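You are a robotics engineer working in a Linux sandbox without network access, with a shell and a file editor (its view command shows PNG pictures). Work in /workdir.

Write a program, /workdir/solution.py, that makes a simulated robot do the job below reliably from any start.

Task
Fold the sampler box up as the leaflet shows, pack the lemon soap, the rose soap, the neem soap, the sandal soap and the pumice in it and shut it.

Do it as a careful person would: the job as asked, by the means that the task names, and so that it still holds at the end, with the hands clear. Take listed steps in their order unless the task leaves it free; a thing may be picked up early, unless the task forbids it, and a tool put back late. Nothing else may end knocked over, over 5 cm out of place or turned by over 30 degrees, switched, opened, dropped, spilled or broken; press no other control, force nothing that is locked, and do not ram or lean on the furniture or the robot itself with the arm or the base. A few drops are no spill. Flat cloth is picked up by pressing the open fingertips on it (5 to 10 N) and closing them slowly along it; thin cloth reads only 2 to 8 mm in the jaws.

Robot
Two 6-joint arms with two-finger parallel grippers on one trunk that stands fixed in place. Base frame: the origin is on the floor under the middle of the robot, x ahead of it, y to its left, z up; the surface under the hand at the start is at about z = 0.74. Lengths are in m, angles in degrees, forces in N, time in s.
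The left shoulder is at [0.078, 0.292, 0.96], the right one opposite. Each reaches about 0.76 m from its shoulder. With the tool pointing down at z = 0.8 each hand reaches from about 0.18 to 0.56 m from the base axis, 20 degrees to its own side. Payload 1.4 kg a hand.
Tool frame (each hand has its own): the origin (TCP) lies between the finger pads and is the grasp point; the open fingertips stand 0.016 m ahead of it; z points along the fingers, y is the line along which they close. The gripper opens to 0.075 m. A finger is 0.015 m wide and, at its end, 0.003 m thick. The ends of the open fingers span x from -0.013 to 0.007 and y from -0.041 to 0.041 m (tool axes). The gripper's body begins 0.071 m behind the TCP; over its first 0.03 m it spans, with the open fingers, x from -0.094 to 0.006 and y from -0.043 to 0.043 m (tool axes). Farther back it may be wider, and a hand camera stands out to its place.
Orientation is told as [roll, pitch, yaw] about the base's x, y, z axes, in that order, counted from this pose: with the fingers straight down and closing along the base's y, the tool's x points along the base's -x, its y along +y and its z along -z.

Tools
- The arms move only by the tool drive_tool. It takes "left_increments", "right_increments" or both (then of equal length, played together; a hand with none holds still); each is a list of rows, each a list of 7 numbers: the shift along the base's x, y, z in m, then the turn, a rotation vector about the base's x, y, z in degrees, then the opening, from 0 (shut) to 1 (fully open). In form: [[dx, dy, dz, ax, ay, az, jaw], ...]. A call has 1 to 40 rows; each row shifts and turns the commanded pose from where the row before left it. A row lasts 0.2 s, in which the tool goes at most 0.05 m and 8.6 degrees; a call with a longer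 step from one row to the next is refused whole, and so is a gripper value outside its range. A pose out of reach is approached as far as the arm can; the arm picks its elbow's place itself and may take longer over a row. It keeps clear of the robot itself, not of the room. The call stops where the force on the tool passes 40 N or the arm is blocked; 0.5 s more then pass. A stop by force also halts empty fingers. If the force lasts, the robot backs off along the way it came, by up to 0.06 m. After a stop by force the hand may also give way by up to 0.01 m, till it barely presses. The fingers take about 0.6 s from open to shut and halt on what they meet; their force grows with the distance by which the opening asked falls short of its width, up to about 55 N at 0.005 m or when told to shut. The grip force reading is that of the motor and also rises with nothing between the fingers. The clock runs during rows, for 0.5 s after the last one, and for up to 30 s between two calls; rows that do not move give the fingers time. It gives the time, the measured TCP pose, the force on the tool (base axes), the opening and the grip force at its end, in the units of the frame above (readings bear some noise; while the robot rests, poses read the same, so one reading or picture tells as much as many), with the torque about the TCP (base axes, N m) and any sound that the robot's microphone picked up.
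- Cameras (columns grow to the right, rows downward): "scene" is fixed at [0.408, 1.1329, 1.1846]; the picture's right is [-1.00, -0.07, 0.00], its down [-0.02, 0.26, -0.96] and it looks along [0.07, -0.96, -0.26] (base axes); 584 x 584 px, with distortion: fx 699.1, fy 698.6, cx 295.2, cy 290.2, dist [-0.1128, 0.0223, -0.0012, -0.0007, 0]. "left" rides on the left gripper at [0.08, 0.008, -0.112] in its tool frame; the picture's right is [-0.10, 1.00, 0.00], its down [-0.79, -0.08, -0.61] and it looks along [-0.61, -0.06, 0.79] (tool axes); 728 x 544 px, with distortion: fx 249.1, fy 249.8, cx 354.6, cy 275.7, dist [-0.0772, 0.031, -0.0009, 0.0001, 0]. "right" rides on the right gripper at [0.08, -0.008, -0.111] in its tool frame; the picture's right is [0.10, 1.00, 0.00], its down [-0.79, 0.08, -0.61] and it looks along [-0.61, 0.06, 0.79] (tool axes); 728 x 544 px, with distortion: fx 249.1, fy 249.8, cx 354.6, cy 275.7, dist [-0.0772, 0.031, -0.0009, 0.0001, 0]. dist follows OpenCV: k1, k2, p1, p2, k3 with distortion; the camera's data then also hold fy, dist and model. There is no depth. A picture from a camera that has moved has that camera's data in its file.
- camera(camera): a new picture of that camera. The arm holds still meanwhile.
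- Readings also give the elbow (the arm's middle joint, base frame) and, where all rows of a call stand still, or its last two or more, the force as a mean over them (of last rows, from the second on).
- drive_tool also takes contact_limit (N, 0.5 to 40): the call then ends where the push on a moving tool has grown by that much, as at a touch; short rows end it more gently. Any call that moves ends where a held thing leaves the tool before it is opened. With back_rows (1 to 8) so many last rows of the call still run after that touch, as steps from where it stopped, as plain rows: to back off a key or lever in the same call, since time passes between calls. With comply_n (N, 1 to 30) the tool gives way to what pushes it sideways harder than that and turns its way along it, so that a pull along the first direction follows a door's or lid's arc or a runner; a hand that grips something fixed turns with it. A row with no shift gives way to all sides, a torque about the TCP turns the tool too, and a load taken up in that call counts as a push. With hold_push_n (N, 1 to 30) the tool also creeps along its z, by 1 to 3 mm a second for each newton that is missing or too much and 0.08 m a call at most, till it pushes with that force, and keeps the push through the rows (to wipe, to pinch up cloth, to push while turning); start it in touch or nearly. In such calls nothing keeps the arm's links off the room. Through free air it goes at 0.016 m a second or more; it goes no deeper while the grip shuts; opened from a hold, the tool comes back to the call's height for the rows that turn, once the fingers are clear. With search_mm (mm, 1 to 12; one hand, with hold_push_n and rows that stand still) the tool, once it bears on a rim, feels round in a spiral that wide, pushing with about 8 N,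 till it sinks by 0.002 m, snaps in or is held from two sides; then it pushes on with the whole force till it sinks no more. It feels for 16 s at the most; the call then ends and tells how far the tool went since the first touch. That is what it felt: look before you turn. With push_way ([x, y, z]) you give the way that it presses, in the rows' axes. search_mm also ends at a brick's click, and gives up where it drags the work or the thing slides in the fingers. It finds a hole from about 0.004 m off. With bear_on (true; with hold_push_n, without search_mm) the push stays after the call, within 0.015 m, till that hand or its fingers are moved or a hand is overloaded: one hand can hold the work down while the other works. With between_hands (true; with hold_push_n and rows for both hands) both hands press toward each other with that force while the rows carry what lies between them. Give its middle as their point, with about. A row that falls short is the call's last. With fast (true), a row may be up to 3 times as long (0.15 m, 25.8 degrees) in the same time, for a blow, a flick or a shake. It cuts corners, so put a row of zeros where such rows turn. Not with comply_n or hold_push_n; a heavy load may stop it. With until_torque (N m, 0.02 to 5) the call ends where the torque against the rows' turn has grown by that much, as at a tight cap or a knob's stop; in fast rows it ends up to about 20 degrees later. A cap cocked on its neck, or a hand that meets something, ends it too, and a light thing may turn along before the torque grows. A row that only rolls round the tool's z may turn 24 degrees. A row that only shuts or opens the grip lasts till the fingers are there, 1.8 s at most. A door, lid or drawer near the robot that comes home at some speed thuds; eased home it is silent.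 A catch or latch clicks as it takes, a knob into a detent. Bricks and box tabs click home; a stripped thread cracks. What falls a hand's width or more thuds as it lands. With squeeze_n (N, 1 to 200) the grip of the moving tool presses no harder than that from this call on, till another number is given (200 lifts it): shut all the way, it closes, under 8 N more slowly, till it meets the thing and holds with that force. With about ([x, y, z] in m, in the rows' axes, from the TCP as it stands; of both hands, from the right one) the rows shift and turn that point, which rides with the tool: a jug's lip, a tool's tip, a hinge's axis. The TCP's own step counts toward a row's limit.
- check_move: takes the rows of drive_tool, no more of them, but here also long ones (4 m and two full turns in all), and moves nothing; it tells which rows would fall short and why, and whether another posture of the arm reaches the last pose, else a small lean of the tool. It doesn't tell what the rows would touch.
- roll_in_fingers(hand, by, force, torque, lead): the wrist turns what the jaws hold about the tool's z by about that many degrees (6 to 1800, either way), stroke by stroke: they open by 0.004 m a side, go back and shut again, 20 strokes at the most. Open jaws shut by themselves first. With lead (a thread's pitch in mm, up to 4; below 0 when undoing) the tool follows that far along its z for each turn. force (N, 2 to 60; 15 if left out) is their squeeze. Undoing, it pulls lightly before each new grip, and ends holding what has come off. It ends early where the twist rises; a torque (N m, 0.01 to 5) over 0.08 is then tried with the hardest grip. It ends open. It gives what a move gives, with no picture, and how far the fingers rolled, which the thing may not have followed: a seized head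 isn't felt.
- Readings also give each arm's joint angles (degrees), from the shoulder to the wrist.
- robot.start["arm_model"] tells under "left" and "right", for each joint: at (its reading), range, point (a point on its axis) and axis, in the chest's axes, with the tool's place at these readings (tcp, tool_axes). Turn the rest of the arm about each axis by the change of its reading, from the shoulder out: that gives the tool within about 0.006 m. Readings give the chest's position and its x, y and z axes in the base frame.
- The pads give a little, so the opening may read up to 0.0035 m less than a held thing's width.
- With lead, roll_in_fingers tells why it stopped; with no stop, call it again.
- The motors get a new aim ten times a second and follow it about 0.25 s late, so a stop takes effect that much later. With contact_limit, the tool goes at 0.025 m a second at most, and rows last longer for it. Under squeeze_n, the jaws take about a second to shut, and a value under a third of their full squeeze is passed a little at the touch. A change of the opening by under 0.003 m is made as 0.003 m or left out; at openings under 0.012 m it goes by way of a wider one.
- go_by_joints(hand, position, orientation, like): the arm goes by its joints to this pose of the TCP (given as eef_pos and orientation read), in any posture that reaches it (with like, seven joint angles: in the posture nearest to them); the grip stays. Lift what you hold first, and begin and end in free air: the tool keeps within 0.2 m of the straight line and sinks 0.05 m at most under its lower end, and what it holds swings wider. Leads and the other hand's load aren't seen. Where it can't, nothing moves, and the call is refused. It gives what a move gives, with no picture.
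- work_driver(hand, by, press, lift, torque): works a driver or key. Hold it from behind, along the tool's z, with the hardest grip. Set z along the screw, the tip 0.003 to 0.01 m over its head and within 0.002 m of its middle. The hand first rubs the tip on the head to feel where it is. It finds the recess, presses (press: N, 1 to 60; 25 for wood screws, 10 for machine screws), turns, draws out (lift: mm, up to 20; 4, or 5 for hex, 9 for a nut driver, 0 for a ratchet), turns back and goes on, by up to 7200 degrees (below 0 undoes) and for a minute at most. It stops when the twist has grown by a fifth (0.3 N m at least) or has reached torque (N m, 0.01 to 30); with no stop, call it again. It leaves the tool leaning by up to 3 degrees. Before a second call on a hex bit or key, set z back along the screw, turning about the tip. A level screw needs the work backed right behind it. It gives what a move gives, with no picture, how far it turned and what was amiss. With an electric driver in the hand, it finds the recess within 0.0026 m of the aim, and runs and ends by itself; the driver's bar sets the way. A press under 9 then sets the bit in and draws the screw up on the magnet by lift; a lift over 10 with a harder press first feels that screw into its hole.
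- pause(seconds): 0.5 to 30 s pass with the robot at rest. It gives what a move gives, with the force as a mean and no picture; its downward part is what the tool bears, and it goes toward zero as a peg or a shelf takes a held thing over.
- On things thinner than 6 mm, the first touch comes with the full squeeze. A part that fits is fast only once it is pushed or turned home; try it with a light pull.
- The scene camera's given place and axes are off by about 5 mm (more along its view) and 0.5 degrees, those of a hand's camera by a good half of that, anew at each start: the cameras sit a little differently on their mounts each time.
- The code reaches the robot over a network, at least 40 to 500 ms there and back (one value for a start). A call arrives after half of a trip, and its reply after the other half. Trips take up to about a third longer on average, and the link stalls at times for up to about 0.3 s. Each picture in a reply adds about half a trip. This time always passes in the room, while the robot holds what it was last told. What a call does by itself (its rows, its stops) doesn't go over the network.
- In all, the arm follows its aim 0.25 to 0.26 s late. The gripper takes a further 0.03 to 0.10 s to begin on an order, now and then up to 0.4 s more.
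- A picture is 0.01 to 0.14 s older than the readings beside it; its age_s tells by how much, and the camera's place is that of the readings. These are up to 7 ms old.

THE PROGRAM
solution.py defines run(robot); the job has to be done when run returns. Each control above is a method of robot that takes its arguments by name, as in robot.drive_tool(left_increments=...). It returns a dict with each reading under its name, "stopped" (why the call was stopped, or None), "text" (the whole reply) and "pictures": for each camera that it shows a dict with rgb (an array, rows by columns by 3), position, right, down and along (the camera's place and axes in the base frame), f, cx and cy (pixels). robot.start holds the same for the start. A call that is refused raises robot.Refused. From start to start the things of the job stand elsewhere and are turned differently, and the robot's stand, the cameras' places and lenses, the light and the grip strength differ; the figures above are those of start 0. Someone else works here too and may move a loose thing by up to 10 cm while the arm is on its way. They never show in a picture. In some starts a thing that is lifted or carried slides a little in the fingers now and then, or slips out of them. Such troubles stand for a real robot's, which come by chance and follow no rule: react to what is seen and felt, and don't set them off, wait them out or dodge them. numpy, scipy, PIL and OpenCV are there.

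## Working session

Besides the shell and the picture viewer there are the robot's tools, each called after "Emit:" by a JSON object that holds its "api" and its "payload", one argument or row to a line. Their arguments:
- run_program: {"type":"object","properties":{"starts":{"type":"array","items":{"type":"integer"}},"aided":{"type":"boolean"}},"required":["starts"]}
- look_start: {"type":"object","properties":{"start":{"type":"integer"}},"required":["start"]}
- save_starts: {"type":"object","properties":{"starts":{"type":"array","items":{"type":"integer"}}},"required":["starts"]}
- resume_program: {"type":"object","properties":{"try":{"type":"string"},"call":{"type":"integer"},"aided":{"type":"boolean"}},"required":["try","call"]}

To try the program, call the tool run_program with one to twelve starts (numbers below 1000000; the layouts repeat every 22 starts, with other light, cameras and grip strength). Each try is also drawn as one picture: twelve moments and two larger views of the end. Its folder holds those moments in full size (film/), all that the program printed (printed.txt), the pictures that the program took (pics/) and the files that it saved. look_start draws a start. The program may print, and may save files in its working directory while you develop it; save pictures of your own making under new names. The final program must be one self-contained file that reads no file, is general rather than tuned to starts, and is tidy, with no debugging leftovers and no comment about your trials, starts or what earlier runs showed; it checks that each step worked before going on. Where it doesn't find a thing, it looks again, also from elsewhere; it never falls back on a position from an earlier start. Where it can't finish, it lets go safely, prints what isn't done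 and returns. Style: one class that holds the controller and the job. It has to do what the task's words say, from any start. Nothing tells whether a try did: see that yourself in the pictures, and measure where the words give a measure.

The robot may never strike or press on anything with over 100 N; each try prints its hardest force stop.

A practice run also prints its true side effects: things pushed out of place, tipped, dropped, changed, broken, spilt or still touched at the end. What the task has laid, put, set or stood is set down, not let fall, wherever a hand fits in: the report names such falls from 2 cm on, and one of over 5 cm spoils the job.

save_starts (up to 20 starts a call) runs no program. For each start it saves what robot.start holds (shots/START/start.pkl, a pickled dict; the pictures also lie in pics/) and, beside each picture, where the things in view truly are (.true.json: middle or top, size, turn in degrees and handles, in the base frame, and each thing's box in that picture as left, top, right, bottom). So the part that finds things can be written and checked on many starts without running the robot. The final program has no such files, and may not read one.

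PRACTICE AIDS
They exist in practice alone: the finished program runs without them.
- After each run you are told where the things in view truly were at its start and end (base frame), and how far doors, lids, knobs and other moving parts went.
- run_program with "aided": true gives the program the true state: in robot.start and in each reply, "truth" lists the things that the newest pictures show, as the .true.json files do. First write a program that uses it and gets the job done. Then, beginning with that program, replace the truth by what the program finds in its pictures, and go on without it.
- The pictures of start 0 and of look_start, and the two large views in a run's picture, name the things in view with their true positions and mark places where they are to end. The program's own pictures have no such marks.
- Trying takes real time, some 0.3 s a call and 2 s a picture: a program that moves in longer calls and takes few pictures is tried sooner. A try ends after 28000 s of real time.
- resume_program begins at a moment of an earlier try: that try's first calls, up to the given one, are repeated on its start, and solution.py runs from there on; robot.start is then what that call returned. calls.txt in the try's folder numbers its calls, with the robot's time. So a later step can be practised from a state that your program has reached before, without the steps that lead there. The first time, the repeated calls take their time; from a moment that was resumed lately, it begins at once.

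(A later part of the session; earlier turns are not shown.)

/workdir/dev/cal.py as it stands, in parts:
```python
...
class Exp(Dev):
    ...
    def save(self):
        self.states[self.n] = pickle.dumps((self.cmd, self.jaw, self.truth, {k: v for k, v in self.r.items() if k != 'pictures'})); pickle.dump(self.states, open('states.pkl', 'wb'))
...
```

View /workdir/v/a.png

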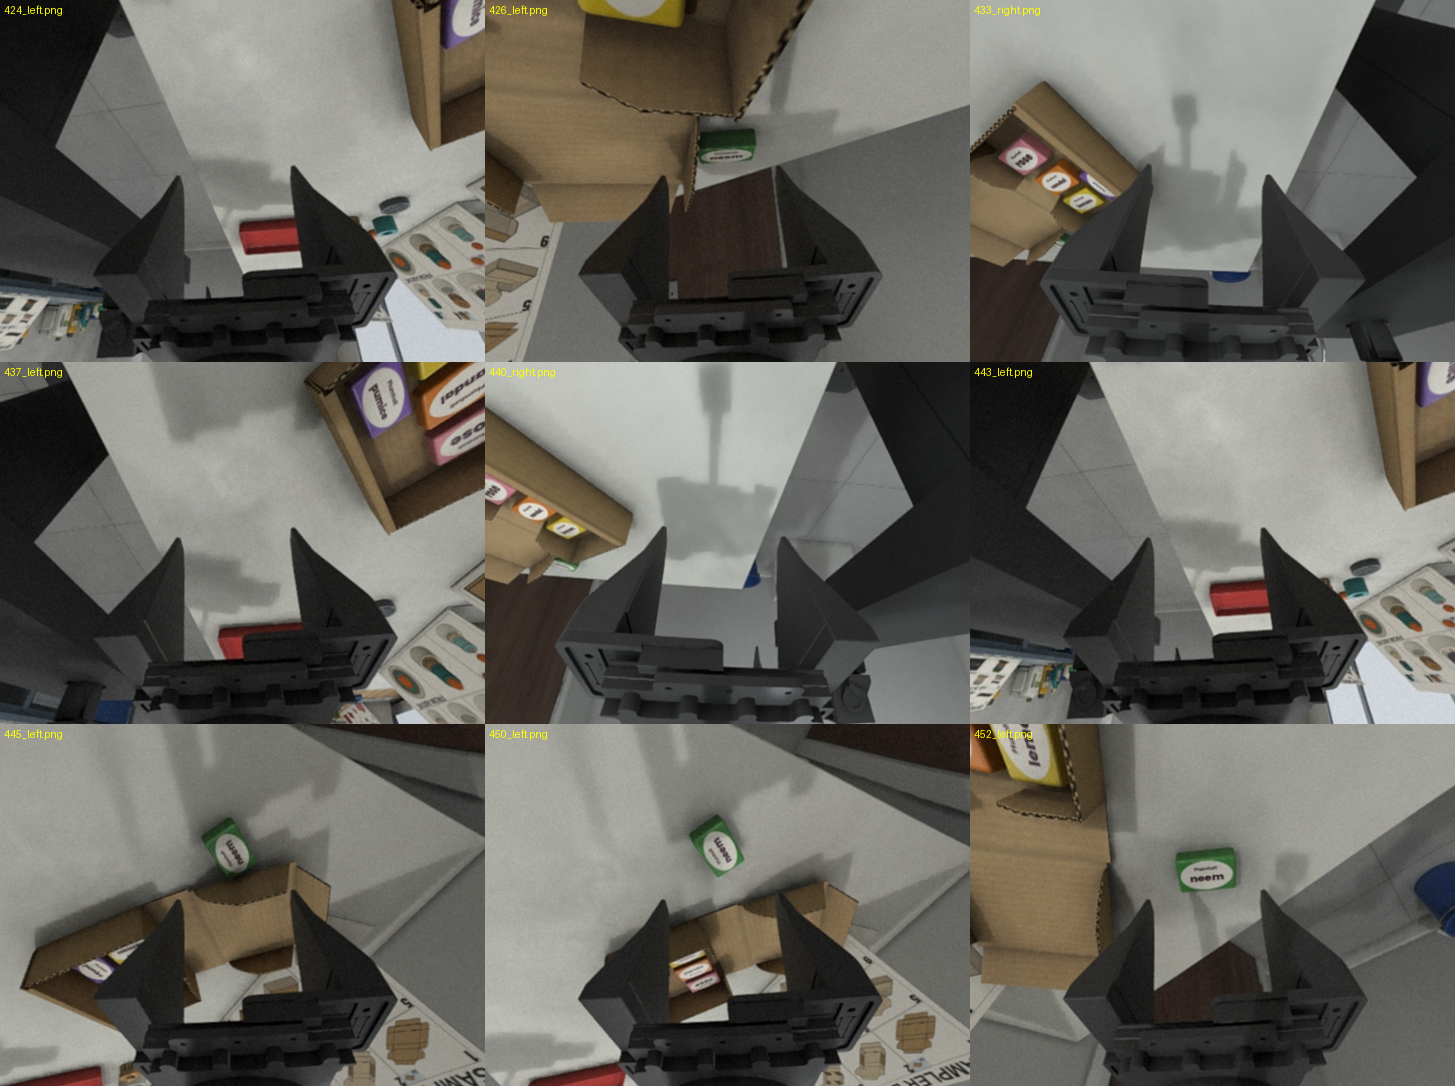

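View /workdir/v/b.png

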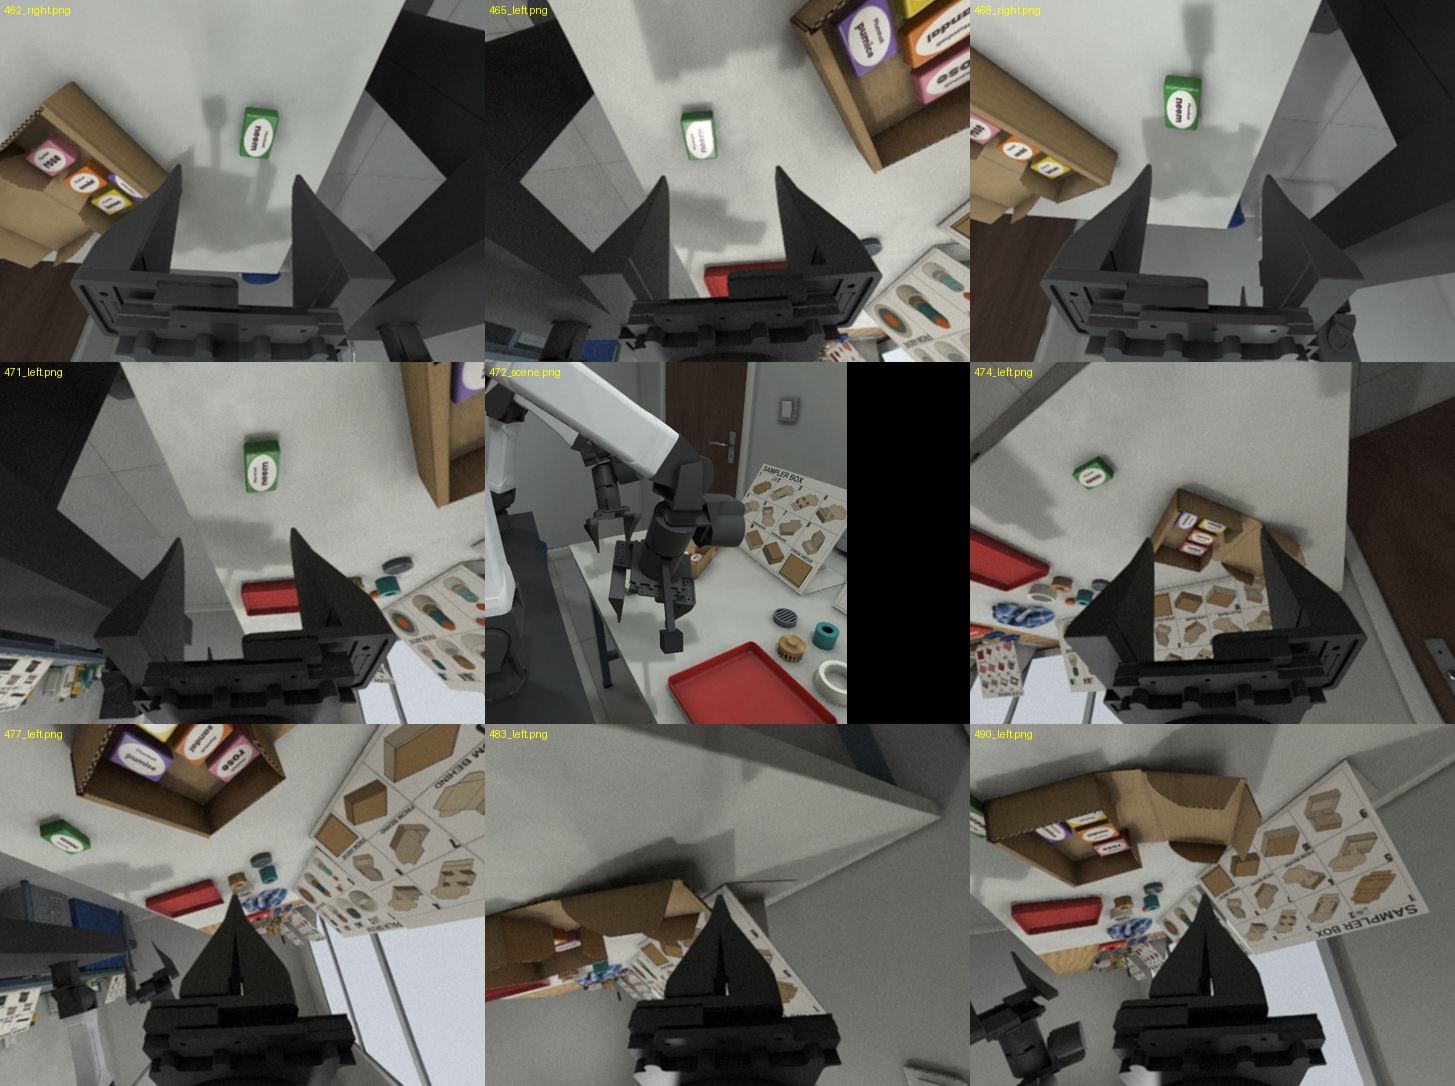

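```bash
cd /workdir && python3 - <<'E'
from PIL import Image, ImageDraw
import glob,os
fs=sorted(glob.glob('runs/113_start154/pics/*.png'))
fs=[f for f in fs if int(os.path.basename(f)[:3])<424][-12:]
W,H=364,272
im=Image.new('RGB',(W*4,H*3))
for i,f in enumerate(fs):
    p=Image.open(f).convert('RGB')
    p=p.resize((W,H)) if 'scene' not in f else p.resize((H,H))
    ImageDraw.Draw(p).text((4,4),os.path.basename(f),fill='yellow'); im.paste(p,(i%4*W,i//4*H))
im.save('v/a.png')
E
sed -n 845,935p solution.py
```

```text
    def angle(self, *fold):
        return self.state[5 + FOLDS.index(fold if len(fold) > 1 else fold[0])]

    def sure(self, fold):
        return fold == 'base' or self.spread[(5 + FOLDS.index(fold),) * 2] < 16.1

    def folded(self, fold, least):
        return self.sure(fold) and self.angle(fold) > least

    def reset(self, i, value, sigma):
        self.state[i], self.spread[i], self.spread[:, i] = value, 0, 0
        self.spread[i, i], self.recent = sigma ** 2, []

    def expect(self, fold, angle, sigma):
        self.reset(5 + FOLDS.index(fold), angle, sigma)

    def doubt(self, shift=3, heading=2, lean=0.4):
        """The box has been touched: it lies on the table, about where it was."""
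        for i, sigma in ((0, shift), (1, shift), (5, heading)):
            self.spread[i, i] += sigma ** 2
        for i, sigma in ((2, lean), (3, lean), (4, lean)):
            self.reset(i, 0, sigma)

    def reframe(self):
        """Lays the box's axes where the tray stands, or would stand if it weren't tipped over its front edge."""
        self.axes = Rz(self.state[5])
        self.origin = (self.state[:3] + self.axes @ (Ry(self.state[4]) @ FRONT_EDGE - FRONT_EDGE)) * (1, 1, 0)

    # ------------------------------------------------------------ looking

    def picture(self, s):
        """A new picture of a hand's camera, or of the scene camera (s = 0), with what is known of its error."""
        name = HAND.get(s, 'scene')
        view = make_view(self.call('camera', camera=name)['pictures'][name])
        view.pivot, view.noise = view.eye, 0.3 * PLAY
        view.errors = np.eye(len(self.state))[CAMERA_MODES[0]]
        if s:
            view.pivot, R = self.read_pose(s)
            if self.width(s) > 70 and len(self.mounts[s]) < 9:
                offset = find_fingertips(view, view.pivot, R, self.width(s))
                self.mounts[s] += [offset] if offset is not None and np.abs(offset).max() < 12 else []
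            if self.mounts[s]:
                view.eye = view.eye - R @ np.median(self.mounts[s], 0)
            q = inverse(s, view.pivot, R)[0]
            self.visit(s, q)
            view.errors, untold = self.error_map(s, q)
            view.noise = np.sqrt(PLAY ** 2 + untold * LOCAL_ERROR ** 2)
        aimed = self.aimed(view)
        screen_off(aimed, BEAM_FRONT, 3)
        for hand in SIDES:
            solids = self.arm(hand)
            margin = 1 if hand == s else 6 if len(self.visited[hand].q) > 2 else 20
            screen_off(aimed, solids[:-5] if hand == s else solids, margin)
        return view

    def aimed(self, view):
        return moved(view, view.errors @ self.state[:view.errors.shape[1]], view.pivot)

    def fit(self, view):
        """The estimate as it would be after a picture, and how well the picture's edges match each panel."""
        G = np.vstack([np.eye(20, len(self.state)), view.errors])
        prior, spread = G @ self.state, G @ self.spread @ G.T + np.diag(np.r_[np.full(20, 0.02), view.noise] ** 2)
        found, information, hits, shown = track(view, view.pivot, prior, spread, [self.aimed(v) for v in self.recent])
        stiffness = np.linalg.inv(spread)
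        gain = self.spread @ G.T @ stiffness
        spread = self.spread - gain @ (spread - np.linalg.inv(information)) @ gain.T
        return SimpleNamespace(state=self.state + gain @ (found - prior), spread=(spread + spread.T) / 2, hits=hits,
                               shown=shown, surprise=(found - prior) @ stiffness @ (found - prior))

    def learn(self, view):
        """Takes in what a picture tells of the box. False where the box isn't where it was expected."""
        view.fit = fit = self.fit(view)
        amiss = np.flatnonzero(fit.hits[1:] < 0.4 * fit.shown[1:] - 2.5) + 1
        worst = amiss[np.argsort((fit.hits - fit.shown)[amiss])].tolist()
        for suspects in (worst[:1], worst[1:2], worst)[:len(worst) * (fit.hits.sum() > 30)]:
            spread = self.spread
            self.spread = spread.copy()
            for k in np.flatnonzero(CARRIED[:, suspects].any(1)):
                self.spread[5 + k, 5 + k] += (45 if k in suspects else 3) ** 2
            again, self.spread = self.fit(view), spread
            if again.hits.sum() > fit.hits.sum() + 8:
                view.fit = fit = again
                break
        if fit.hits.sum() < max(20, 0.7 * fit.shown.sum()) or fit.surprise > 90:
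            return False
        self.state, self.spread, self.recent = fit.state, fit.spread, self.recent[-2:] + [view]
        return True

    def recover(self, view, headings):
        """Looks for the box all over a picture, as after someone has moved it."""
```

View /workdir/v/a.png

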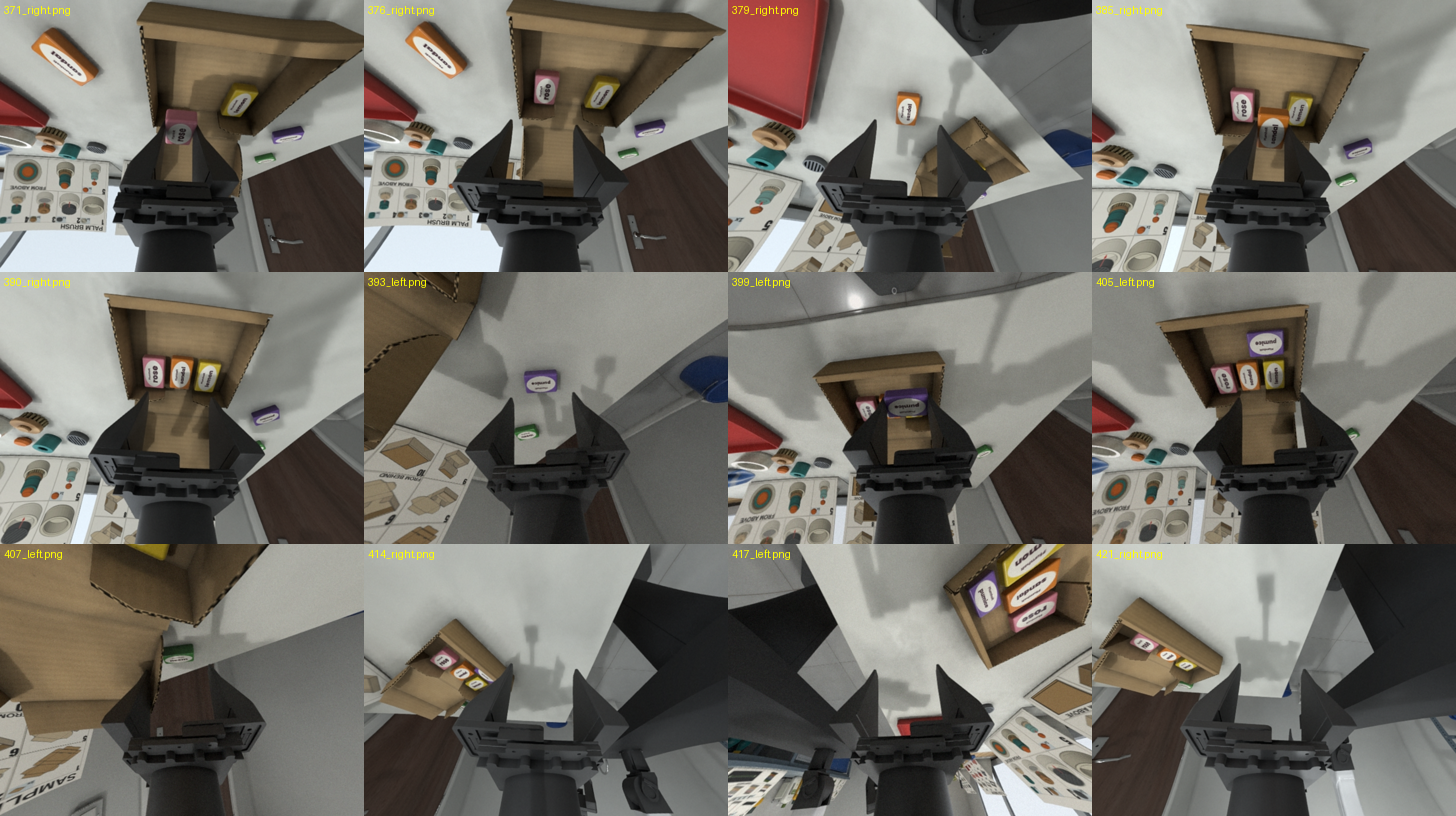

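```bash
cd /workdir && sed -n 935,1142p solution.py
```

```text
        """Looks for the box all over a picture, as after someone has moved it."""
        before = self.state.copy(), self.spread.copy()
        found, score = search_box(self.aimed(view), self.state, headings)
        if score > 0.2:
            for i, sigma in enumerate((10, 12, 0.5, 0.5, 0.5, 4)):
                self.reset(i, found[i], sigma)
            if self.learn(view) and view.fit.hits.sum() > 40:
                return True
        self.state, self.spread = before
        return False

    def find_lid(self, view):
        """Looks for the lid at all its angles: first by the box's silhouette, then by its edges."""
        def matched(angles, sigma=3.9):
            self.expect('back', angles[0], sigma)
            self.expect('lid', angles[1], sigma)
            return self.fit(view).hits.sum()

        back, lid, doubt = lid_by_silhouette(self.aimed(view), self.state)
        if doubt < 12:
            near = [(min(back + a, 90), lid - 1.5 * a + b) for a in (0, -6, 6, -12, 12) for b in (0, -6, 6)]
            matched(max(near, key=matched))

    def look(self, s):
        """Updates the estimate from a new picture, and gives that picture if the box was found in it."""
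        view = self.picture(s)
        lid_lost = self.locked and not (self.sure('back') and self.sure('lid'))
        for _ in range(2):
            origin, before = self.origin, (self.state.copy(), self.spread.copy())
            if lid_lost:
                self.find_lid(view)
            if not (self.learn(view) or self.recover(view, self.state[5] + np.arange(-42, 43, 6))):
                self.state, self.spread = before
                return None
            self.reframe()
            if not lid_lost or np.linalg.norm(self.origin - origin) < 8:
                break
        return view

    # ------------------------------------------------------------ moving

    def way_to(self, place, R, jaw, point=PAD):
        """A way point that is given in the robot's axes."""
        return Way(self.axes.T @ (place - self.origin), self.axes.T @ R, jaw, point)

    def pose(self, s, way):
        """What a hand's readings are when it is at a way point."""
        wanted = self.axes @ way.axes
        place = self.origin + self.axes @ np.array(way.place, float) - wanted @ way.point
        p, R = place, wanted
        for _ in range(3):
            error = self.error_map(s, inverse(s, p, R)[0])[0] @ self.state
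            p, R = place - error[:3], turn(-error[3:]) @ wanted
        return Goal(p, R, way.jaw)

    def aim(self, s, way):
        """The goal that takes a hand to a way point."""
        if isinstance(way, Goal):
            return within_limits(s, way, PAD)
        return self.pushing(s, within_limits(s, self.pose(s, way), way.point), way.push, way.point)

    def pushing(self, s, goal, force, point=PAD):
        """The goal beyond this one at which the soft joints exert a force (in the box's axes) there."""
        q, margin = inverse(s, goal.p, goal.R)
        if force is None or margin < -10:
            return goal
        give = jacobian(s, q, point)[0] @ (self.axes @ np.array(force, float)) / JOINT_STIFFNESS
        return Goal(*forward(s, q + np.degrees(give)), goal.jaw)

    def move(self, paths, step=30, swing=7, **options):
        """Takes the hands along their paths together, in rows of at most step mm and swing degrees."""
        paths = {s: [self.aim(s, way) for way in ways] for s, ways in paths.items()}
        rows, at, leads_to = {s: [] for s in paths}, {s: self.goal[s] for s in paths}, []
        for i in range(max(map(len, paths.values()))):
            to = {s: path[min(i, len(path) - 1)] for s, path in paths.items()}
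            legs = {s: np.r_[to[s].p - at[s].p, turn_of(to[s].R @ at[s].R.T)] for s in paths}
            count = max(math.ceil(max(np.linalg.norm(leg[:3]) / step, np.linalg.norm(leg[3:]) / swing, 0.5))
                        for leg in legs.values())
            for s, leg in legs.items():
                jaws = np.clip(np.linspace(at[s].jaw, to[s].jaw, count + 1)[1:] / 75, 0, 1)
                rows[s] += [np.r_[leg[:3] / 1000 / count, leg[3:] / count, jaw].tolist() for jaw in jaws]
            at, leads_to = to, leads_to + count * [i]
        for first in range(0, len(leads_to), 40):
            reply = self.call('drive_tool', **{HAND[s] + '_increments': rows[s][first:first + 40] for s in rows},
                              **options)
            short = [s for s in SIDES if reply['stopped'] or f'{HAND[s]} hand out of reach' in reply['text']]
            if short:
                break
        self.goal.update(at)
        for s in short:
            self.goal[s] = Goal(*self.read_pose(s), self.goal[s].jaw)
        emptied = re.search(r'row (\d+) \((\w+) hand.*left the tool', reply['stopped'] or '')
        if emptied:
            row, hand = first + int(emptied[1]) - 1, 1 if emptied[2] == 'left' else -1
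            self.soaps.pop(self.held.pop(hand, None), None)
            # Open fingers that slide off the card were not meant to hold it.
            if hand in rows and rows[hand][row][6] > 0.1:
                self.goal.update({s: self.goal[s]._replace(jaw=75 * rows[s][row][6]) for s in rows})
                rest = {s: path[leads_to[row]:] or path[-1:] for s, path in paths.items()}
                return self.move(rest, step, swing, **options)
        if reply['stopped']:
            raise RuntimeError(reply['stopped'])
        if any(np.linalg.norm(self.goal[s].p - at[s].p) > 10 for s in short if s in at):
            raise RuntimeError('a hand could not reach its place')

    def pause(self, seconds):
        self.call('pause', seconds=seconds)

    def rise(self, s, by, jaw=None):
        goal = self.goal[s]
        self.move({s: [Goal(goal.p + by * EZ, goal.R, goal.jaw if jaw is None else jaw)]})

    def things(self, but=None):
        """The box's panels and the soaps that lie on the table."""
        lying = self.soaps.keys() - self.packed.keys() - {but, *self.held.values()}
        return box_solids(self.state) + [soap_corners(self.soaps[name]) for name in lying]

    def room(self, s, q, jaw, obstacles):
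        """How much nearer than wanted a hand at q comes to the box, the robot or what stands on the table."""
        solids = self.arm(s, q, jaw)
        as_read = arm_solids(s, q, *forward(s, q), jaw)
        load = [cuboid((-32, 32), (-32, 32), (-12, 18)) + solids[0].mean(0) - 8 * EZ] if s in self.held else []
        return vec(clearance(solids + load, obstacles.box, 15), clearance(solids, obstacles.arm, 25),
                   clearance(as_read, obstacles.robot, 18), min(45, *(solid[:, 2].min() for solid in solids + load)))

    def plan(self, s, goal):
        """Joint angles along a path to the goal that keeps clear of everything."""
        other = inverse(-s, *self.read_pose(-s))[0]
        obstacles = SimpleNamespace(box=self.things(), arm=self.arm(-s) + [BEAM],
                                    robot=arm_solids(-s, other, *forward(-s, other), self.width(-s)) + [BEAM])
        jaw, ends = max(goal.jaw, self.width(s)), [self.goal[s], goal]
        start, end = [inverse(s, e.p, e.R)[0] for e in ends]
        wanted = np.minimum(self.room(s, start, jaw, obstacles), self.room(s, end, jaw, obstacles)) - 2
        lack = {}

        def leg(a, b):
            far = np.linalg.norm(forward(s, a)[0] - forward(s, b)[0])
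            return np.linspace(a, b, 2 + int(max(np.abs(b - a).max() / 7, far / 40)))[1:]

        def lack_on(a, b):
            if (*a, *b) not in lack:
                lack[(*a, *b)] = max((wanted - self.room(s, q, jaw, obstacles)).max()
                                     for q in np.linspace(a, b, 2 * len(leg(a, b)) + 1)[1:])
            return lack[(*a, *b)]

        vias = []
        for e in ends:
            ways = [45 * EZ, -50 * e.R[:, 2], 100 * EZ, vec(0, s * 90, 30), vec(0, s * 140, 90), vec(-40, s * 60, 90)]
            vias.append([q for q, margin in (inverse(s, e.p + way, e.R) for way in ways) if margin > 1])
        routes = [[]] + [[q] for q in vias[0] + vias[1]] + [[a, b] for a in vias[0] for b in vias[1]]
        routes = [list(zip([start] + route, route + [end])) for route in routes]
        routes.sort(key=lambda route: sum(len(leg(a, b)) for a, b in route))
        best = next((route for route in routes if all(lack_on(a, b) <= 0 for a, b in route)), None)
        best = best or min(routes, key=lambda route: max(lack_on(a, b) for a, b in route))
        return [q for a, b in best for q in leg(a, b)]

    def travel(self, s, way):
        """Takes a hand through free air to a way point, and lets it come to rest."""
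        goal = self.aim(s, way)
        if inverse(s, goal.p, goal.R)[1] < -2:
            raise RuntimeError('a place is out of reach')
        if goal.jaw < self.goal[s].jaw - 10:
            self.rise(s, 0, goal.jaw)
        self.move({s: [Goal(*forward(s, q), goal.jaw) for q in self.plan(s, goal)] + [goal]}, step=48, swing=8.4)
        p, R = self.read_pose(s)
        if np.linalg.norm(p - goal.p) > 5 or np.linalg.norm(turn_of(R @ goal.R.T)) > 3:
            self.goal[s] = Goal(p, R, goal.jaw)
            self.move({s: [goal]})

    def park(self, s, beside=None):
        """Takes a hand out of the way, to its own side of the box and of another place."""
        out = min(380, s * self.origin[1] + 290)
        out = out if beside is None else np.clip(s * beside[1] + 290, out, 500)
        place = vec(280, s * out, 150 + 0.7 * max(0, out - 380))
        if np.linalg.norm(self.goal[s].p - place) > 40:
            self.travel(s, Goal(place, upright(s * 25, 0, -s * 70), 75))

    def servo(self, paths, **options):
        """Moves as move does, then makes up for what the hands fell short under the load."""
        self.move(paths, **options)
        ends = {s: path[-1] for s, path in paths.items()}
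        lags = {s: np.clip((way.place - self.tip(s, way.point)) * (1.1, 1, 0.8), -8, 8) for s, way in ends.items()}
        self.move({s: [way._replace(place=way.place + lags[s])] for s, way in ends.items()}, **options)

    def approach(self, s, way):
        """Takes a hand to a way point near its work, and makes sure from there of where the box is."""
        self.travel(s, way)
        origin, heading = self.origin, self.state[5]
        if not self.look(s):
            raise RuntimeError('the box is not to be seen')
        if np.linalg.norm(self.origin - origin) > 25 or abs(self.state[5] - heading) > 8:
            raise RuntimeError('the box has been moved')

    def inspect(self, s):
        """Looks at the box, first with this hand, until all its folds are known."""
        for hand, u, lean in ((s, 0, 10), (-s, 0, 10), (s, -50, 25), (-s, -50, 25)):
            self.park(-hand)
            self.travel(hand, Way(vec(u, hand * 30, 110), sideways(hand, lean), 75))
            if self.look(hand) and all(self.sure(fold) for fold in FOLDS):
                return

    def repeat(self, done, step):
        for _ in range(3):
            if not done():
                step()
        if not done():
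            raise RuntimeError('a fold does not stay')
```

```bash
cd /workdir && sed -n 1,250p prog/b_see.py
```

```text
# ---------------------------------------------------------------- pictures

def make_view(picture):
    """A picture with its camera, white-balanced, and maps of card colour and of thin dark lines."""
    rgb = cv2.GaussianBlur(np.asarray(picture['rgb'], np.float32), (0, 0), 0.6)
    some = rgb[::4, ::4].reshape(-1, 3)
    some = some[(some.mean(1) > 35) & (some.max(1) < 245)]
    some /= some.mean(1, keepdims=True)
    tint = some[:, 0] - some[:, 2]
    rgb /= np.median(some[np.abs(tint - np.sort(tint)[len(tint) // 4]) < 0.12], 0)
    red, green, blue = cv2.split(rgb)
    total = red + green + blue + 20
    warm, leafy = (red - blue) / total, (green - (red + blue) / 2) / total
    card = np.clip(warm / 0.125, 0, 1) * np.clip((0.33 - warm) / 0.05, 0, 1)
    card *= np.clip((0.06 - np.abs(leafy - 0.008)) / 0.025, 0, 1)
    light = np.log(total)
    dark = cv2.morphologyEx(light, cv2.MORPH_BLACKHAT, np.ones((9, 9))) * (cv2.blur(card, (7, 7)) > 0.6)
    return SimpleNamespace(
        eye=np.array(picture['position']) * 1000 - TABLE,
        axes=np.array([picture['right'], picture['down'], picture['along']], float).T,
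        focal=vec(picture['f'], picture.get('fy', picture['f'])), centre=vec(picture['cx'], picture['cy']),
        lens=np.array(picture.get('dist', np.zeros(5)), float), grey=total / 3, warm=warm, leafy=leafy,
        card=card, dark=dark, screen=np.full(total.shape, np.inf, np.float32))


def moved(view, shift, pivot):
    """The view with its camera shifted and turned about a pivot."""
    R = turn(shift[3:])
    return SimpleNamespace(**{**vars(view), 'eye': pivot + shift[:3] + R @ (view.eye - pivot), 'axes': R @ view.axes})


def project(view, points):
    seen = (points - view.eye) @ view.axes
    x, y = (seen[:, :2] / np.maximum(seen[:, 2:], 5)).T
    k1, k2, p1, p2, k3 = view.lens
    r2 = np.minimum(x * x + y * y, 6)
    radial = 1 + r2 * (k1 + r2 * (k2 + r2 * k3))
    bent = np.c_[x * radial + 2 * p1 * x * y + p2 * (r2 + 2 * x * x),
                 y * radial + 2 * p2 * x * y + p1 * (r2 + 2 * y * y)]
    return np.clip(bent * view.focal + view.centre, -9999, 9999), seen[:, 2]


def rays(view, pixels):
    flat = ((np.array(pixels, float) - view.centre) / view.focal).reshape(-1, 1, 2)
    flat = cv2.undistortPointsIter(flat, np.eye(3), view.lens, None, None, (3, 30, 1e-9))[:, 0]
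    return np.c_[flat, np.ones(len(flat))] @ view.axes.T


def on_plane(view, pixels, z):
    d = rays(view, pixels)
    return view.eye + d * ((z - view.eye[2]) / np.minimum(d[:, 2:], -1e-3))


def sample(image, pixels, outside=0.0):
    pixels = np.asarray(pixels, np.float32)
    flat = pixels.reshape(len(pixels), -1, 2)
    return cv2.remap(image, flat, None, cv2.INTER_LINEAR, borderValue=outside).reshape(pixels.shape[:-1])


def screen_off(view, solids, margin):
    """Notes from what depth on the solids hide the picture."""
    for solid in solids:
        pixels, depth = project(view, solid)
        if depth.max() > 20:
            near = max(depth.min(), 20)
            patch = np.zeros(view.screen.shape, np.uint8)
            hull = cv2.convexHull(pixels.astype(np.int32))
            cv2.fillConvexPoly(patch, hull, 1)
            cv2.polylines(patch, [hull], True, 1, int(2 * min(margin * view.focal[0] / max(depth.mean(), 20), 30)) + 3)
            np.minimum(view.screen, near, out=view.screen, where=patch > 0)


def in_sight(view, pixels, depth):
    height, width = view.screen.shape
    x, y = np.moveaxis(np.round(pixels).astype(int), -1, 0)
    inside = (x > 3) & (y > 3) & (x < width - 4) & (y < height - 4) & (depth > 30)
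    return inside & (view.screen[np.clip(y, 0, height - 1), np.clip(x, 0, width - 1)] > depth + 3)


def seen_edges(view, state, picked):
    """Those of the picked edge samples that show: on the box's outline, or as a cut edge in front of more card."""
    frames = panel_frames(state)
    index = np.flatnonzero(picked)
    R = frames[0][EDGES.panel[index]]
    point, along, out = [np.einsum('nij,nj->ni', R, a[index]) for a in (EDGES.point, EDGES.along, EDGES.out)]
    point += frames[1][EDGES.panel[index]]
    ray = unit(point - view.eye)
    across = unit(np.cross(ray, along))
    across *= np.sign((across * out).sum(1, keepdims=True) + 1e-9)
    pixel, depth = project(view, point)
    tangent, step = project(view, point + along)[0] - pixel, project(view, point + across)[0] - pixel
    normal = unit(step - unit(tangent) * (step * unit(tangent)).sum(1, keepdims=True))
    scale = np.maximum((step * normal).sum(1), 1e-3)
    rim = 1.5 * np.where(EDGES.cut[index], np.abs((across * R[:, :, 2]).sum(1)), 1)
    probes = [point + across * (rim + off / scale)[:, None] for off in (1.2, 4)] + [point + 0.3 * out]
    near, far, own = first_hit(frames, view.eye, np.vstack(probes)).reshape(3, -1)
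    outline = np.isinf(near) & np.isinf(far)
    facing = EDGES.cut[index] & ((out * ray).sum(1) * scale < -0.5) & (own > 1 - 2 / np.maximum(depth, 5))
    pixel += normal * (rim * scale * outline)[:, None]
    keep = (outline | facing) & in_sight(view, pixel, depth)
    found = dict(index=index, point=point, across=across, pixel=pixel, tangent=tangent, normal=normal, scale=scale,
                 outline=outline, worth=np.minimum(1, np.linalg.norm(tangent, axis=1) * 1.5))
    return SimpleNamespace(frames=frames, **{name: a[keep] for name, a in found.items()})


def edge_response(view, edges, reach):
    """How much the picture looks like each edge, pixel by pixel across it."""
    offsets = np.arange(-reach - 2, reach + 3)
    line = edges.pixel[:, None] + offsets[:, None] * edges.normal[:, None]
    card = np.mean([sample(view.card, line + k * edges.tangent[:, None], np.nan) for k in (-1, 1)], 0)
    dark = np.mean([sample(view.dark, line + k * edges.tangent[:, None]) for k in (-4, -2, 0, 2, 4)], 0)
    step = np.nan_to_num(card[:, :-4] + card[:, 1:-3] - card[:, 3:-1] - card[:, 4:]) / 1.6
    ridge = (dark[:, 1:-3] + 2 * dark[:, 2:-2] + dark[:, 3:-1]) / 4
    return np.where(edges.outline[:, None], step, np.tanh(ridge / 0.4))


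def edge_score(view, state, picked):
    edges = seen_edges(view, state, picked)
    if not len(edges.index):
        return 0.0
    return edges.worth @ (np.clip(edge_response(view, edges, 1).max(1), 0, 0.8) - 0.33)


def edge_gradients(edges, state, pivot):
    """How each edge moves across the picture with the box's pose, its folds and the camera's pose."""
    axes, origins = edges.frames
    moment = np.cross(edges.point, edges.across)

    def turning(about, through):
        return np.radians(moment @ about.T + edges.across @ np.cross(through, about).T)

    creases = origins + np.einsum('nij,nj->ni', axes, [p.crease for p in PANELS])
    hinges = np.einsum('nij,nj->ni', axes, [p.axis for p in PANELS])
    folds = turning(hinges, creases) * CARRIED[EDGES.panel[edges.index]]
    return np.c_[edges.across, turning(Rz(state[5]).T, state[:3]), folds[:, 1:],
                 -edges.across, -turning(np.eye(3), pivot)]


def settle(view, pivot, guess, prior, spread, picked, ranges):
    """Fits box and camera to the picked edges. Gives the fit, its information and how many edges matched."""
    stiffness = np.linalg.inv(spread)
    information, hits, shown = stiffness, np.zeros(len(PANELS)), np.zeros(len(PANELS))
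    for reach in ranges:
        aimed = moved(view, guess[20:], pivot)
        edges = seen_edges(aimed, guess, picked)
        if len(edges.index) < 5:
            break
        response = edge_response(aimed, edges, reach + 1)
        offsets, rows = np.arange(-reach, reach + 1), np.arange(len(response))
        best = (response[:, 1:-1] * np.exp(-0.3 * (offsets / reach) ** 2)).argmax(1)
        before, peak, after = [response[rows, best + k] for k in range(3)]
        shift = offsets[best] + np.clip((after - before) / np.maximum(4 * peak - 2 * before - 2 * after, 1e-3), -1, 1)
        found = (peak > 0.35) & in_sight(aimed, edges.pixel + shift[:, None] * edges.normal,
                                         project(aimed, edges.point)[1])
        J = edge_gradients(edges, guess, pivot)
        noise = np.hypot(np.where(edges.outline, 0.5, 1.0) / edges.scale, 0.3)
        weight = found * edges.worth / (noise ** 2 * np.maximum(1, EDGES.length[edges.index] / 15))
        change = np.zeros(26)
        for loose in (1, 0.6, 0.35, 0.25):
            miss = shift - J @ change * edges.scale
            trust = weight / (1 + (miss / max(1.2, reach * loose)) ** 2) ** 2
            information = stiffness + J.T @ (J * trust[:, None])
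            change = np.linalg.solve(information, J.T @ (trust * shift / edges.scale) + stiffness @ (prior - guess))
        guess = guess + change
        owner = EDGES.panel[edges.index]
        hits = np.bincount(owner, edges.worth * (found & (np.abs(miss) < 1.5)), len(PANELS))
        shown = np.bincount(owner, edges.worth * (edges.outline | found), len(PANELS))
    return guess, information, hits, shown


def track(view, pivot, prior, spread, earlier):
    """Finds the box near where it is expected; earlier views help with the folds. prior: box state, camera shift."""
    sigma = np.r_[0, np.sqrt(np.diag(spread))[6:20]]
    doubtful = sigma > 4.01
    known = ~CARRIED[:, doubtful].any(1)[EDGES.panel]
    edges = seen_edges(moved(view, prior[20:], pivot), prior, known)
    reach = 4
    if len(edges.index):
        J = edge_gradients(edges, prior, pivot) * edges.scale[:, None]
        reach = int(np.clip(2.5 * np.sqrt(np.median(((J @ spread) * J).sum(1))) + 3, 5, 36))
    ranges = [r for r in (36, 26, 18, 12, 8, 5) if r < reach]
    guess = settle(view, pivot, prior, prior, spread, known, [reach] + ranges + [3])[0]
    aimed = moved(view, guess[20:], pivot)
    for k in np.flatnonzero(doubtful):
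        if doubtful[:k][CARRIED[k, :k]].any():
            continue
        doubtful[k] = False
        picked = (CARRIED[:, k] & ~CARRIED[:, doubtful].any(1))[EDGES.panel]
        angles = prior[5 + k] + np.arange(-3 * sigma[k], 3 * sigma[k], 2.0)
        angles = angles[(angles > -60) & (angles < 130)]
        scores = np.array([sum(edge_score(one, np.r_[guess[:5 + k], a, guess[6 + k:]], picked)
                               for one in [aimed] + earlier) for a in angles])
        scores -= 0.25 * ((angles - prior[5 + k]) / sigma[k]) ** 2
        best = angles[scores.argmax()]
        if scores.max() > 1.5 + 1.25 * scores[np.abs(angles - best) > 13].max(initial=0):
            guess[5 + k] = best
        else:
            doubtful[k] = True
    return settle(view, pivot, guess, prior, spread, ~CARRIED[:, doubtful].any(1)[EDGES.panel], (4, 3, 2))


def lid_by_silhouette(view, state):
    """The angles of back wall and lid at which the box best covers the card in a picture; and how sure their sum is."""
    step = 2 if view.focal[0] > 500 else 4
    card = ((2 * view.card - 1) * (view.screen > np.linalg.norm(view.eye - state[:3]) + 60))[::step, ::step]
    angles, covered = np.array([(back, lid) for back in range(0, 96, 5) for lid in range(0, 101, 4)]), []
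    for pair in angles:
        shape = np.zeros(card.shape, np.uint8)
        solids = box_solids(np.r_[state[:9], pair, state[11:20]])
        for solid, mark in [(solid, 1) for solid in solids] + [(solids[FOLDS.index('lid')], 2)]:
            cv2.fillConvexPoly(shape, cv2.convexHull((project(view, solid)[0] / step + 0.5).astype(np.int32)), mark)
        covered.append(card[shape > 0].sum() + np.minimum(card[shape > 1], 0).sum())
    weight = np.exp((np.array(covered) - max(covered)) / (0.01 * abs(max(covered)) + 3))
    mean = np.average(angles, 0, weight)
    return *mean, math.sqrt(np.average((angles - mean).sum(1) ** 2, 0, weight))


def table_grid(step):
    xs, ys = np.arange(0, 900, step), np.arange(-600, 600, step)
    return np.stack(np.broadcast_arrays(xs[:, None], ys, 0), 2).astype(float)


def from_above(view, image, grid):
    """A map of the picture laid on the table, and where it can be seen."""
    pixels, depth = project(view, grid.reshape(-1, 3))
    pixels, depth = pixels.reshape(*grid.shape[:2], 2), depth.reshape(grid.shape[:2])
    return sample(image, pixels), in_sight(view, pixels, depth)


def search_box(view, state, headings, step=4):
    """Looks for the box's outline all over the table. Gives the state that fits best, and how well."""
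    grid = table_grid(step)
    card, seen = from_above(view, view.card, grid)
    card = np.pad((2 * card - 1) * seen, 50).astype(np.float32)
    best = (0, state)
    for heading in headings:
        turned = np.r_[state[:2], 0, 0, 0, heading, state[6:20]]
        shape = np.zeros((160, 160), np.uint8)
        for solid in box_solids(turned):
            drop = np.minimum(view.eye[2] / np.maximum(view.eye[2] - solid[:, 2:], 1), 4)
            shadow = view.eye[:2] + (solid - view.eye)[:, :2] * drop - state[:2]
            cv2.fillConvexPoly(shape, cv2.convexHull(np.round(shadow[:, ::-1] / step + 80).astype(np.int32)), 1)
        pattern = 2 * shape.astype(np.float32) - cv2.dilate(shape, np.ones((15, 15)))
        pattern *= 1 - 0.7 * cv2.erode(shape, np.ones((13, 13)))
        _, score, _, (j, i) = cv2.minMaxLoc(cv2.matchTemplate(card, pattern, cv2.TM_CCORR) / np.abs(pattern).sum())
        if score > best[0]:
            best = (score, np.r_[grid[0, 0, :2] + vec(i + 30, j + 30) * step, turned[2:]])
    return best[1], best[0]
```

```bash
cd /workdir && cat dev/harness.py; cat dev/x2.py; ls dev
```

```text
# ================================================================ development harness
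import pickle, time, sys, glob, traceback, os
AB = ['', 'F', 'T', 'I', 'B', 'L', 'P', 'sl', 'fl', 'bl', 'wl', 'sr', 'fr', 'br', 'wr']
TN = {'front wall': 'front', 'wall top': 'top', 'inner wall': 'inner', 'back wall': 'back', 'lid': 'lid', 'lid flap': 'flap'}
for _s in SIDES: TN.update({f'{HAND[_s]} side': ('side', _s), f'{HAND[_s]} front ear': ('ear', _s, -1), f'{HAND[_s]} back ear': ('ear', _s, 1), f'{HAND[_s]} lid wing': ('wing', _s)})
class Stop(BaseException): pass
import types; sys.modules['sol'] = types.ModuleType('sol'); sys.modules['sol'].Goal = Goal; sys.modules['sol'].Way = Way; Goal.__module__ = Way.__module__ = 'sol'
class Dev(BoxFolder):
    def __init__(self, robot):
        super().__init__(robot); self.n = 0; self.T = {}; self.tb = None; self.ts = {}; self.np = 0; self.fresh = set(); self.note(robot.start)
        if RESUME and robot.start.get("clock", 0) > 5:
            self.__dict__.update(pickle.load(open(glob.glob(f'/workdir/runs/{RESUME[0]}*')[0] + f'/ck/{RESUME[1]}.pkl', 'rb'))); self.np = self.j = 0
        self.out = open('log.txt', 'w', buffering=1); os.makedirs('ck', exist_ok=True); os.makedirs('lk', exist_ok=True)
    def say(self, *a): print(f"#{self.n} t{self.reading.get('clock', 0):.0f}", *a, file=self.out)
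    def note(self, r):
        self.fresh = set()
        for t in r.get('truth') or []:
            n = t['name'].replace('sampler box ', '')
            if n in TN: self.T[AB[FOLDS.index(TN[n])]] = t['now']; self.fresh.add(AB[FOLDS.index(TN[n])])
            elif n == 'sampler box': self.tb = t
            elif n in SOAPS: self.ts[n] = t
    def truth(self, est=False):
        s = ''
        if self.tb:
            c = np.array(self.tb['centre'][:2]) * 1000; h = wrap(self.tb['yaw'] + 90)
            s = f"[{c[0]:.0f},{c[1]:.0f},{h:.0f}" + (f" t{self.tb['tilt']}" if self.tb.get('tilt') else '') + (f" e{self.state[0] - c[0]:+.0f},{self.state[1] - c[1]:+.0f},{wrap(self.state[5] - h):+.1f}" if est else '') + ']'
        for k, a in enumerate(AB):
            if not a: continue
            t, e, sg = self.T.get(a, 0), self.state[5 + k], math.sqrt(self.spread[5 + k, 5 + k])
            if getattr(self, 'locked', 0) and a not in 'B L P wl wr'.split(): continue
            if est and (abs(t) > 1.5 or abs(e) > 1.5): s += f" {a}{t:.0f}{'' if a in self.fresh else '~'}" + (f"({e:.0f}{'?' * (sg > 4.01)})" if abs(e - t) > 3 or sg > 4.01 else '')
            elif abs(t) > 1.5 and a in self.fresh: s += f" {a}{t:.0f}"
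        return s
    def where(self):
        f = sys._getframe(2); w = []
        while f:
            if f.f_code.co_name not in ('call', 'move', 'run', 'achieve', 'logged', 'placed', 'experiment', 'travel', 'rise', 'work', '<lambda>', '<listcomp>', '<module>', 'look', 'picture', 'pause') and f.f_code.co_filename == run.__code__.co_filename: w.append(f'{f.f_code.co_name}:{f.f_lineno - f.f_code.co_firstlineno}')
            f = f.f_back
        return '<'.join(w[:2])
    def call(self, tool, **a):
        r = super().call(tool, **a); self.n += 1; self.note(r)
        extra = ' | '.join(l for l in r['text'].split('\n') if l and not l.startswith(('left_', 'right_', 'chest', 'clock', 'left joints', 'right joints', 'truth')))
        if tool == 'camera': self.np += 1; self.pic = r['pictures'][a['camera']]
        else:
            hs = [s for s in SIDES if HAND[s] + '_increments' in a]; F = lambda v: ','.join('%.0f' % x for x in v)
            self.say(self.where(), *[f"{HAND[s][0]}@{F(self.tip(s))} w{self.width(s):.1f}{(' g%.0f' % r[HAND[s] + '_grip_force']) * (r[HAND[s] + '_grip_force'] > 4)} F{F(self.axes.T @ r[HAND[s] + '_wrist_force'])}" for s in hs], self.truth(), '!' + extra[:260] if extra or r['stopped'] else '')
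        return r
    def picture(self, s):
        snap = pickle.dumps({k: v for k, v in self.__dict__.items() if k in ('state', 'spread', 'visited', 'mounts', 'origin', 'axes', 'soaps', 'held', 'T', 'tb', 'ts', 'goal')})
        v = super().picture(s); self.lastview = v
        pickle.dump(dict(s=s, snap=snap, read={k: x for k, x in self.reading.items() if k not in ('pictures', 'truth')}, pic={k: x for k, x in self.pic.items() if k != 'rgb'}, T=self.T, tb=self.tb, ts=self.ts, where=self.where(), png=cv2.imencode('.png', np.asarray(self.pic['rgb'])[..., ::-1])[1]), open(f'lk/{self.n:04d}.pkl', 'wb'))
        return v
    def look(self, s):
        t0 = time.process_time(); v = super().look(s); w = self.lastview.fit
        self.say(self.where(), 'LOOK', HAND.get(s, 'scene'), 'ok' if v else 'LOST', f'{w.hits.sum():.0f}/{w.shown.sum():.0f} s{w.surprise:.0f} {time.process_time() - t0:.1f}s', self.truth(True)); return v
    def achieve(self, what, done, act, tries=4):
        self.k = getattr(self, 'k', 0); self.j = getattr(self, 'j', 0) + 1
        if self.j <= self.k: return True
        if what.startswith(getattr(experiment, 'stop', '@')): raise Stop
        def logged():
            self.check(); self.say('=====', what, self.truth(True))
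            try: act()
            except Exception as e: self.say('TROUBLE', repr(e), '' if isinstance(e, RuntimeError) else traceback.format_exc()); self.troubles = getattr(self, 'troubles', 0) + 1; raise
        ok = super().achieve(what, done, logged, min(tries, getattr(experiment, 'tries', 99)) if tries == 4 else tries); self.k = self.j if ok else self.k; return ok
    def spot(self, s, name, *others):
        o = super().spot(s, name, *others); t = self.ts.get(name); w = self.lastview.fit
        self.say(self.where(), 'SPOT', name, f'box {w.hits.sum():.0f}/{w.shown.sum():.0f}', o and f'm{o.match:.2f} {o.place[:2].round()} {o.yaw:.0f} h{o.size[2]:.0f}', t and f"true {np.round(np.array(t['centre']) * 1000 - TABLE)} {wrap(t['yaw'], 180):.0f}", self.packed.get(name, ''), self.truth(True)); return o
    def map_table(self, views):
        super().map_table(views); self.say('MAP', f'near {self.near_edge:.0f} left {self.left_edge:.0f} y {self.work_y}', [self.stage_x(k, self.work_y) for k in ('walls', 'front', 'lid')], self.in_the_way(self.work_y), len(self.soaps))
    def check(self):
        pickle.dump({k: ({a: b for a, b in v.items() if a != 'pictures'} if k == 'reading' else v) for k, v in self.__dict__.items() if k not in ('robot', 'mishaps', 'out', 'pic', 'lastview', 'j', 'recent') and not callable(v)}, open(f'ck/{self.n}.pkl', 'wb'))
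def run(robot):
    D = Dev(robot)
    try: experiment(D)
    except Stop: pass
    except Exception: D.say('EXC', traceback.format_exc()); print(traceback.format_exc()[-300:])
    D.check(); D.say('END', D.truth(True))
def experiment(D):
    D.work()
    D.say('===== forced press', D.truth(True)); D.call('camera', camera='scene'); D.say('truth', D.truth())
    D.press_lid(); D.call('camera', camera='scene'); D.say('truth', D.truth())
experiment.tries = 4
base.py
box.py
cal.py
calfit.py
calmodel.py
dry.py
e1.py
e10.py
e11.py
e12.py
e13.py
e14.py
e15.py
e16.py
e17.py
e18.py
e19.py
e2.py
e20.py
e21.py
e22.py
e23.py
e24.py
e25.py
e26.py
e27.py
e28.py
e29.py
e3.py
e30.py
e31.py
e32.py
e33.py
e34.py
e35.py
e4.py
e5.py
e6.py
e7.py
e8.py
e9.py
ends.py
env.py
final_v1.py
final_v2.py
final_v3.py
flat.py
gaps.py
geo.py
harness.py
inbox.py
kin.py
l.sh
layouts.pkl
lid.py
mc.py
mc2.py
mk.sh
off.py
ops.py
plan.py
s.sh
sheet.py
smoke.py
stiff.py
sub.py
sum.sh
tips.py
x1.py
x2.py
x3.py
x4.py
x5.py
x6.py
x7.py
```

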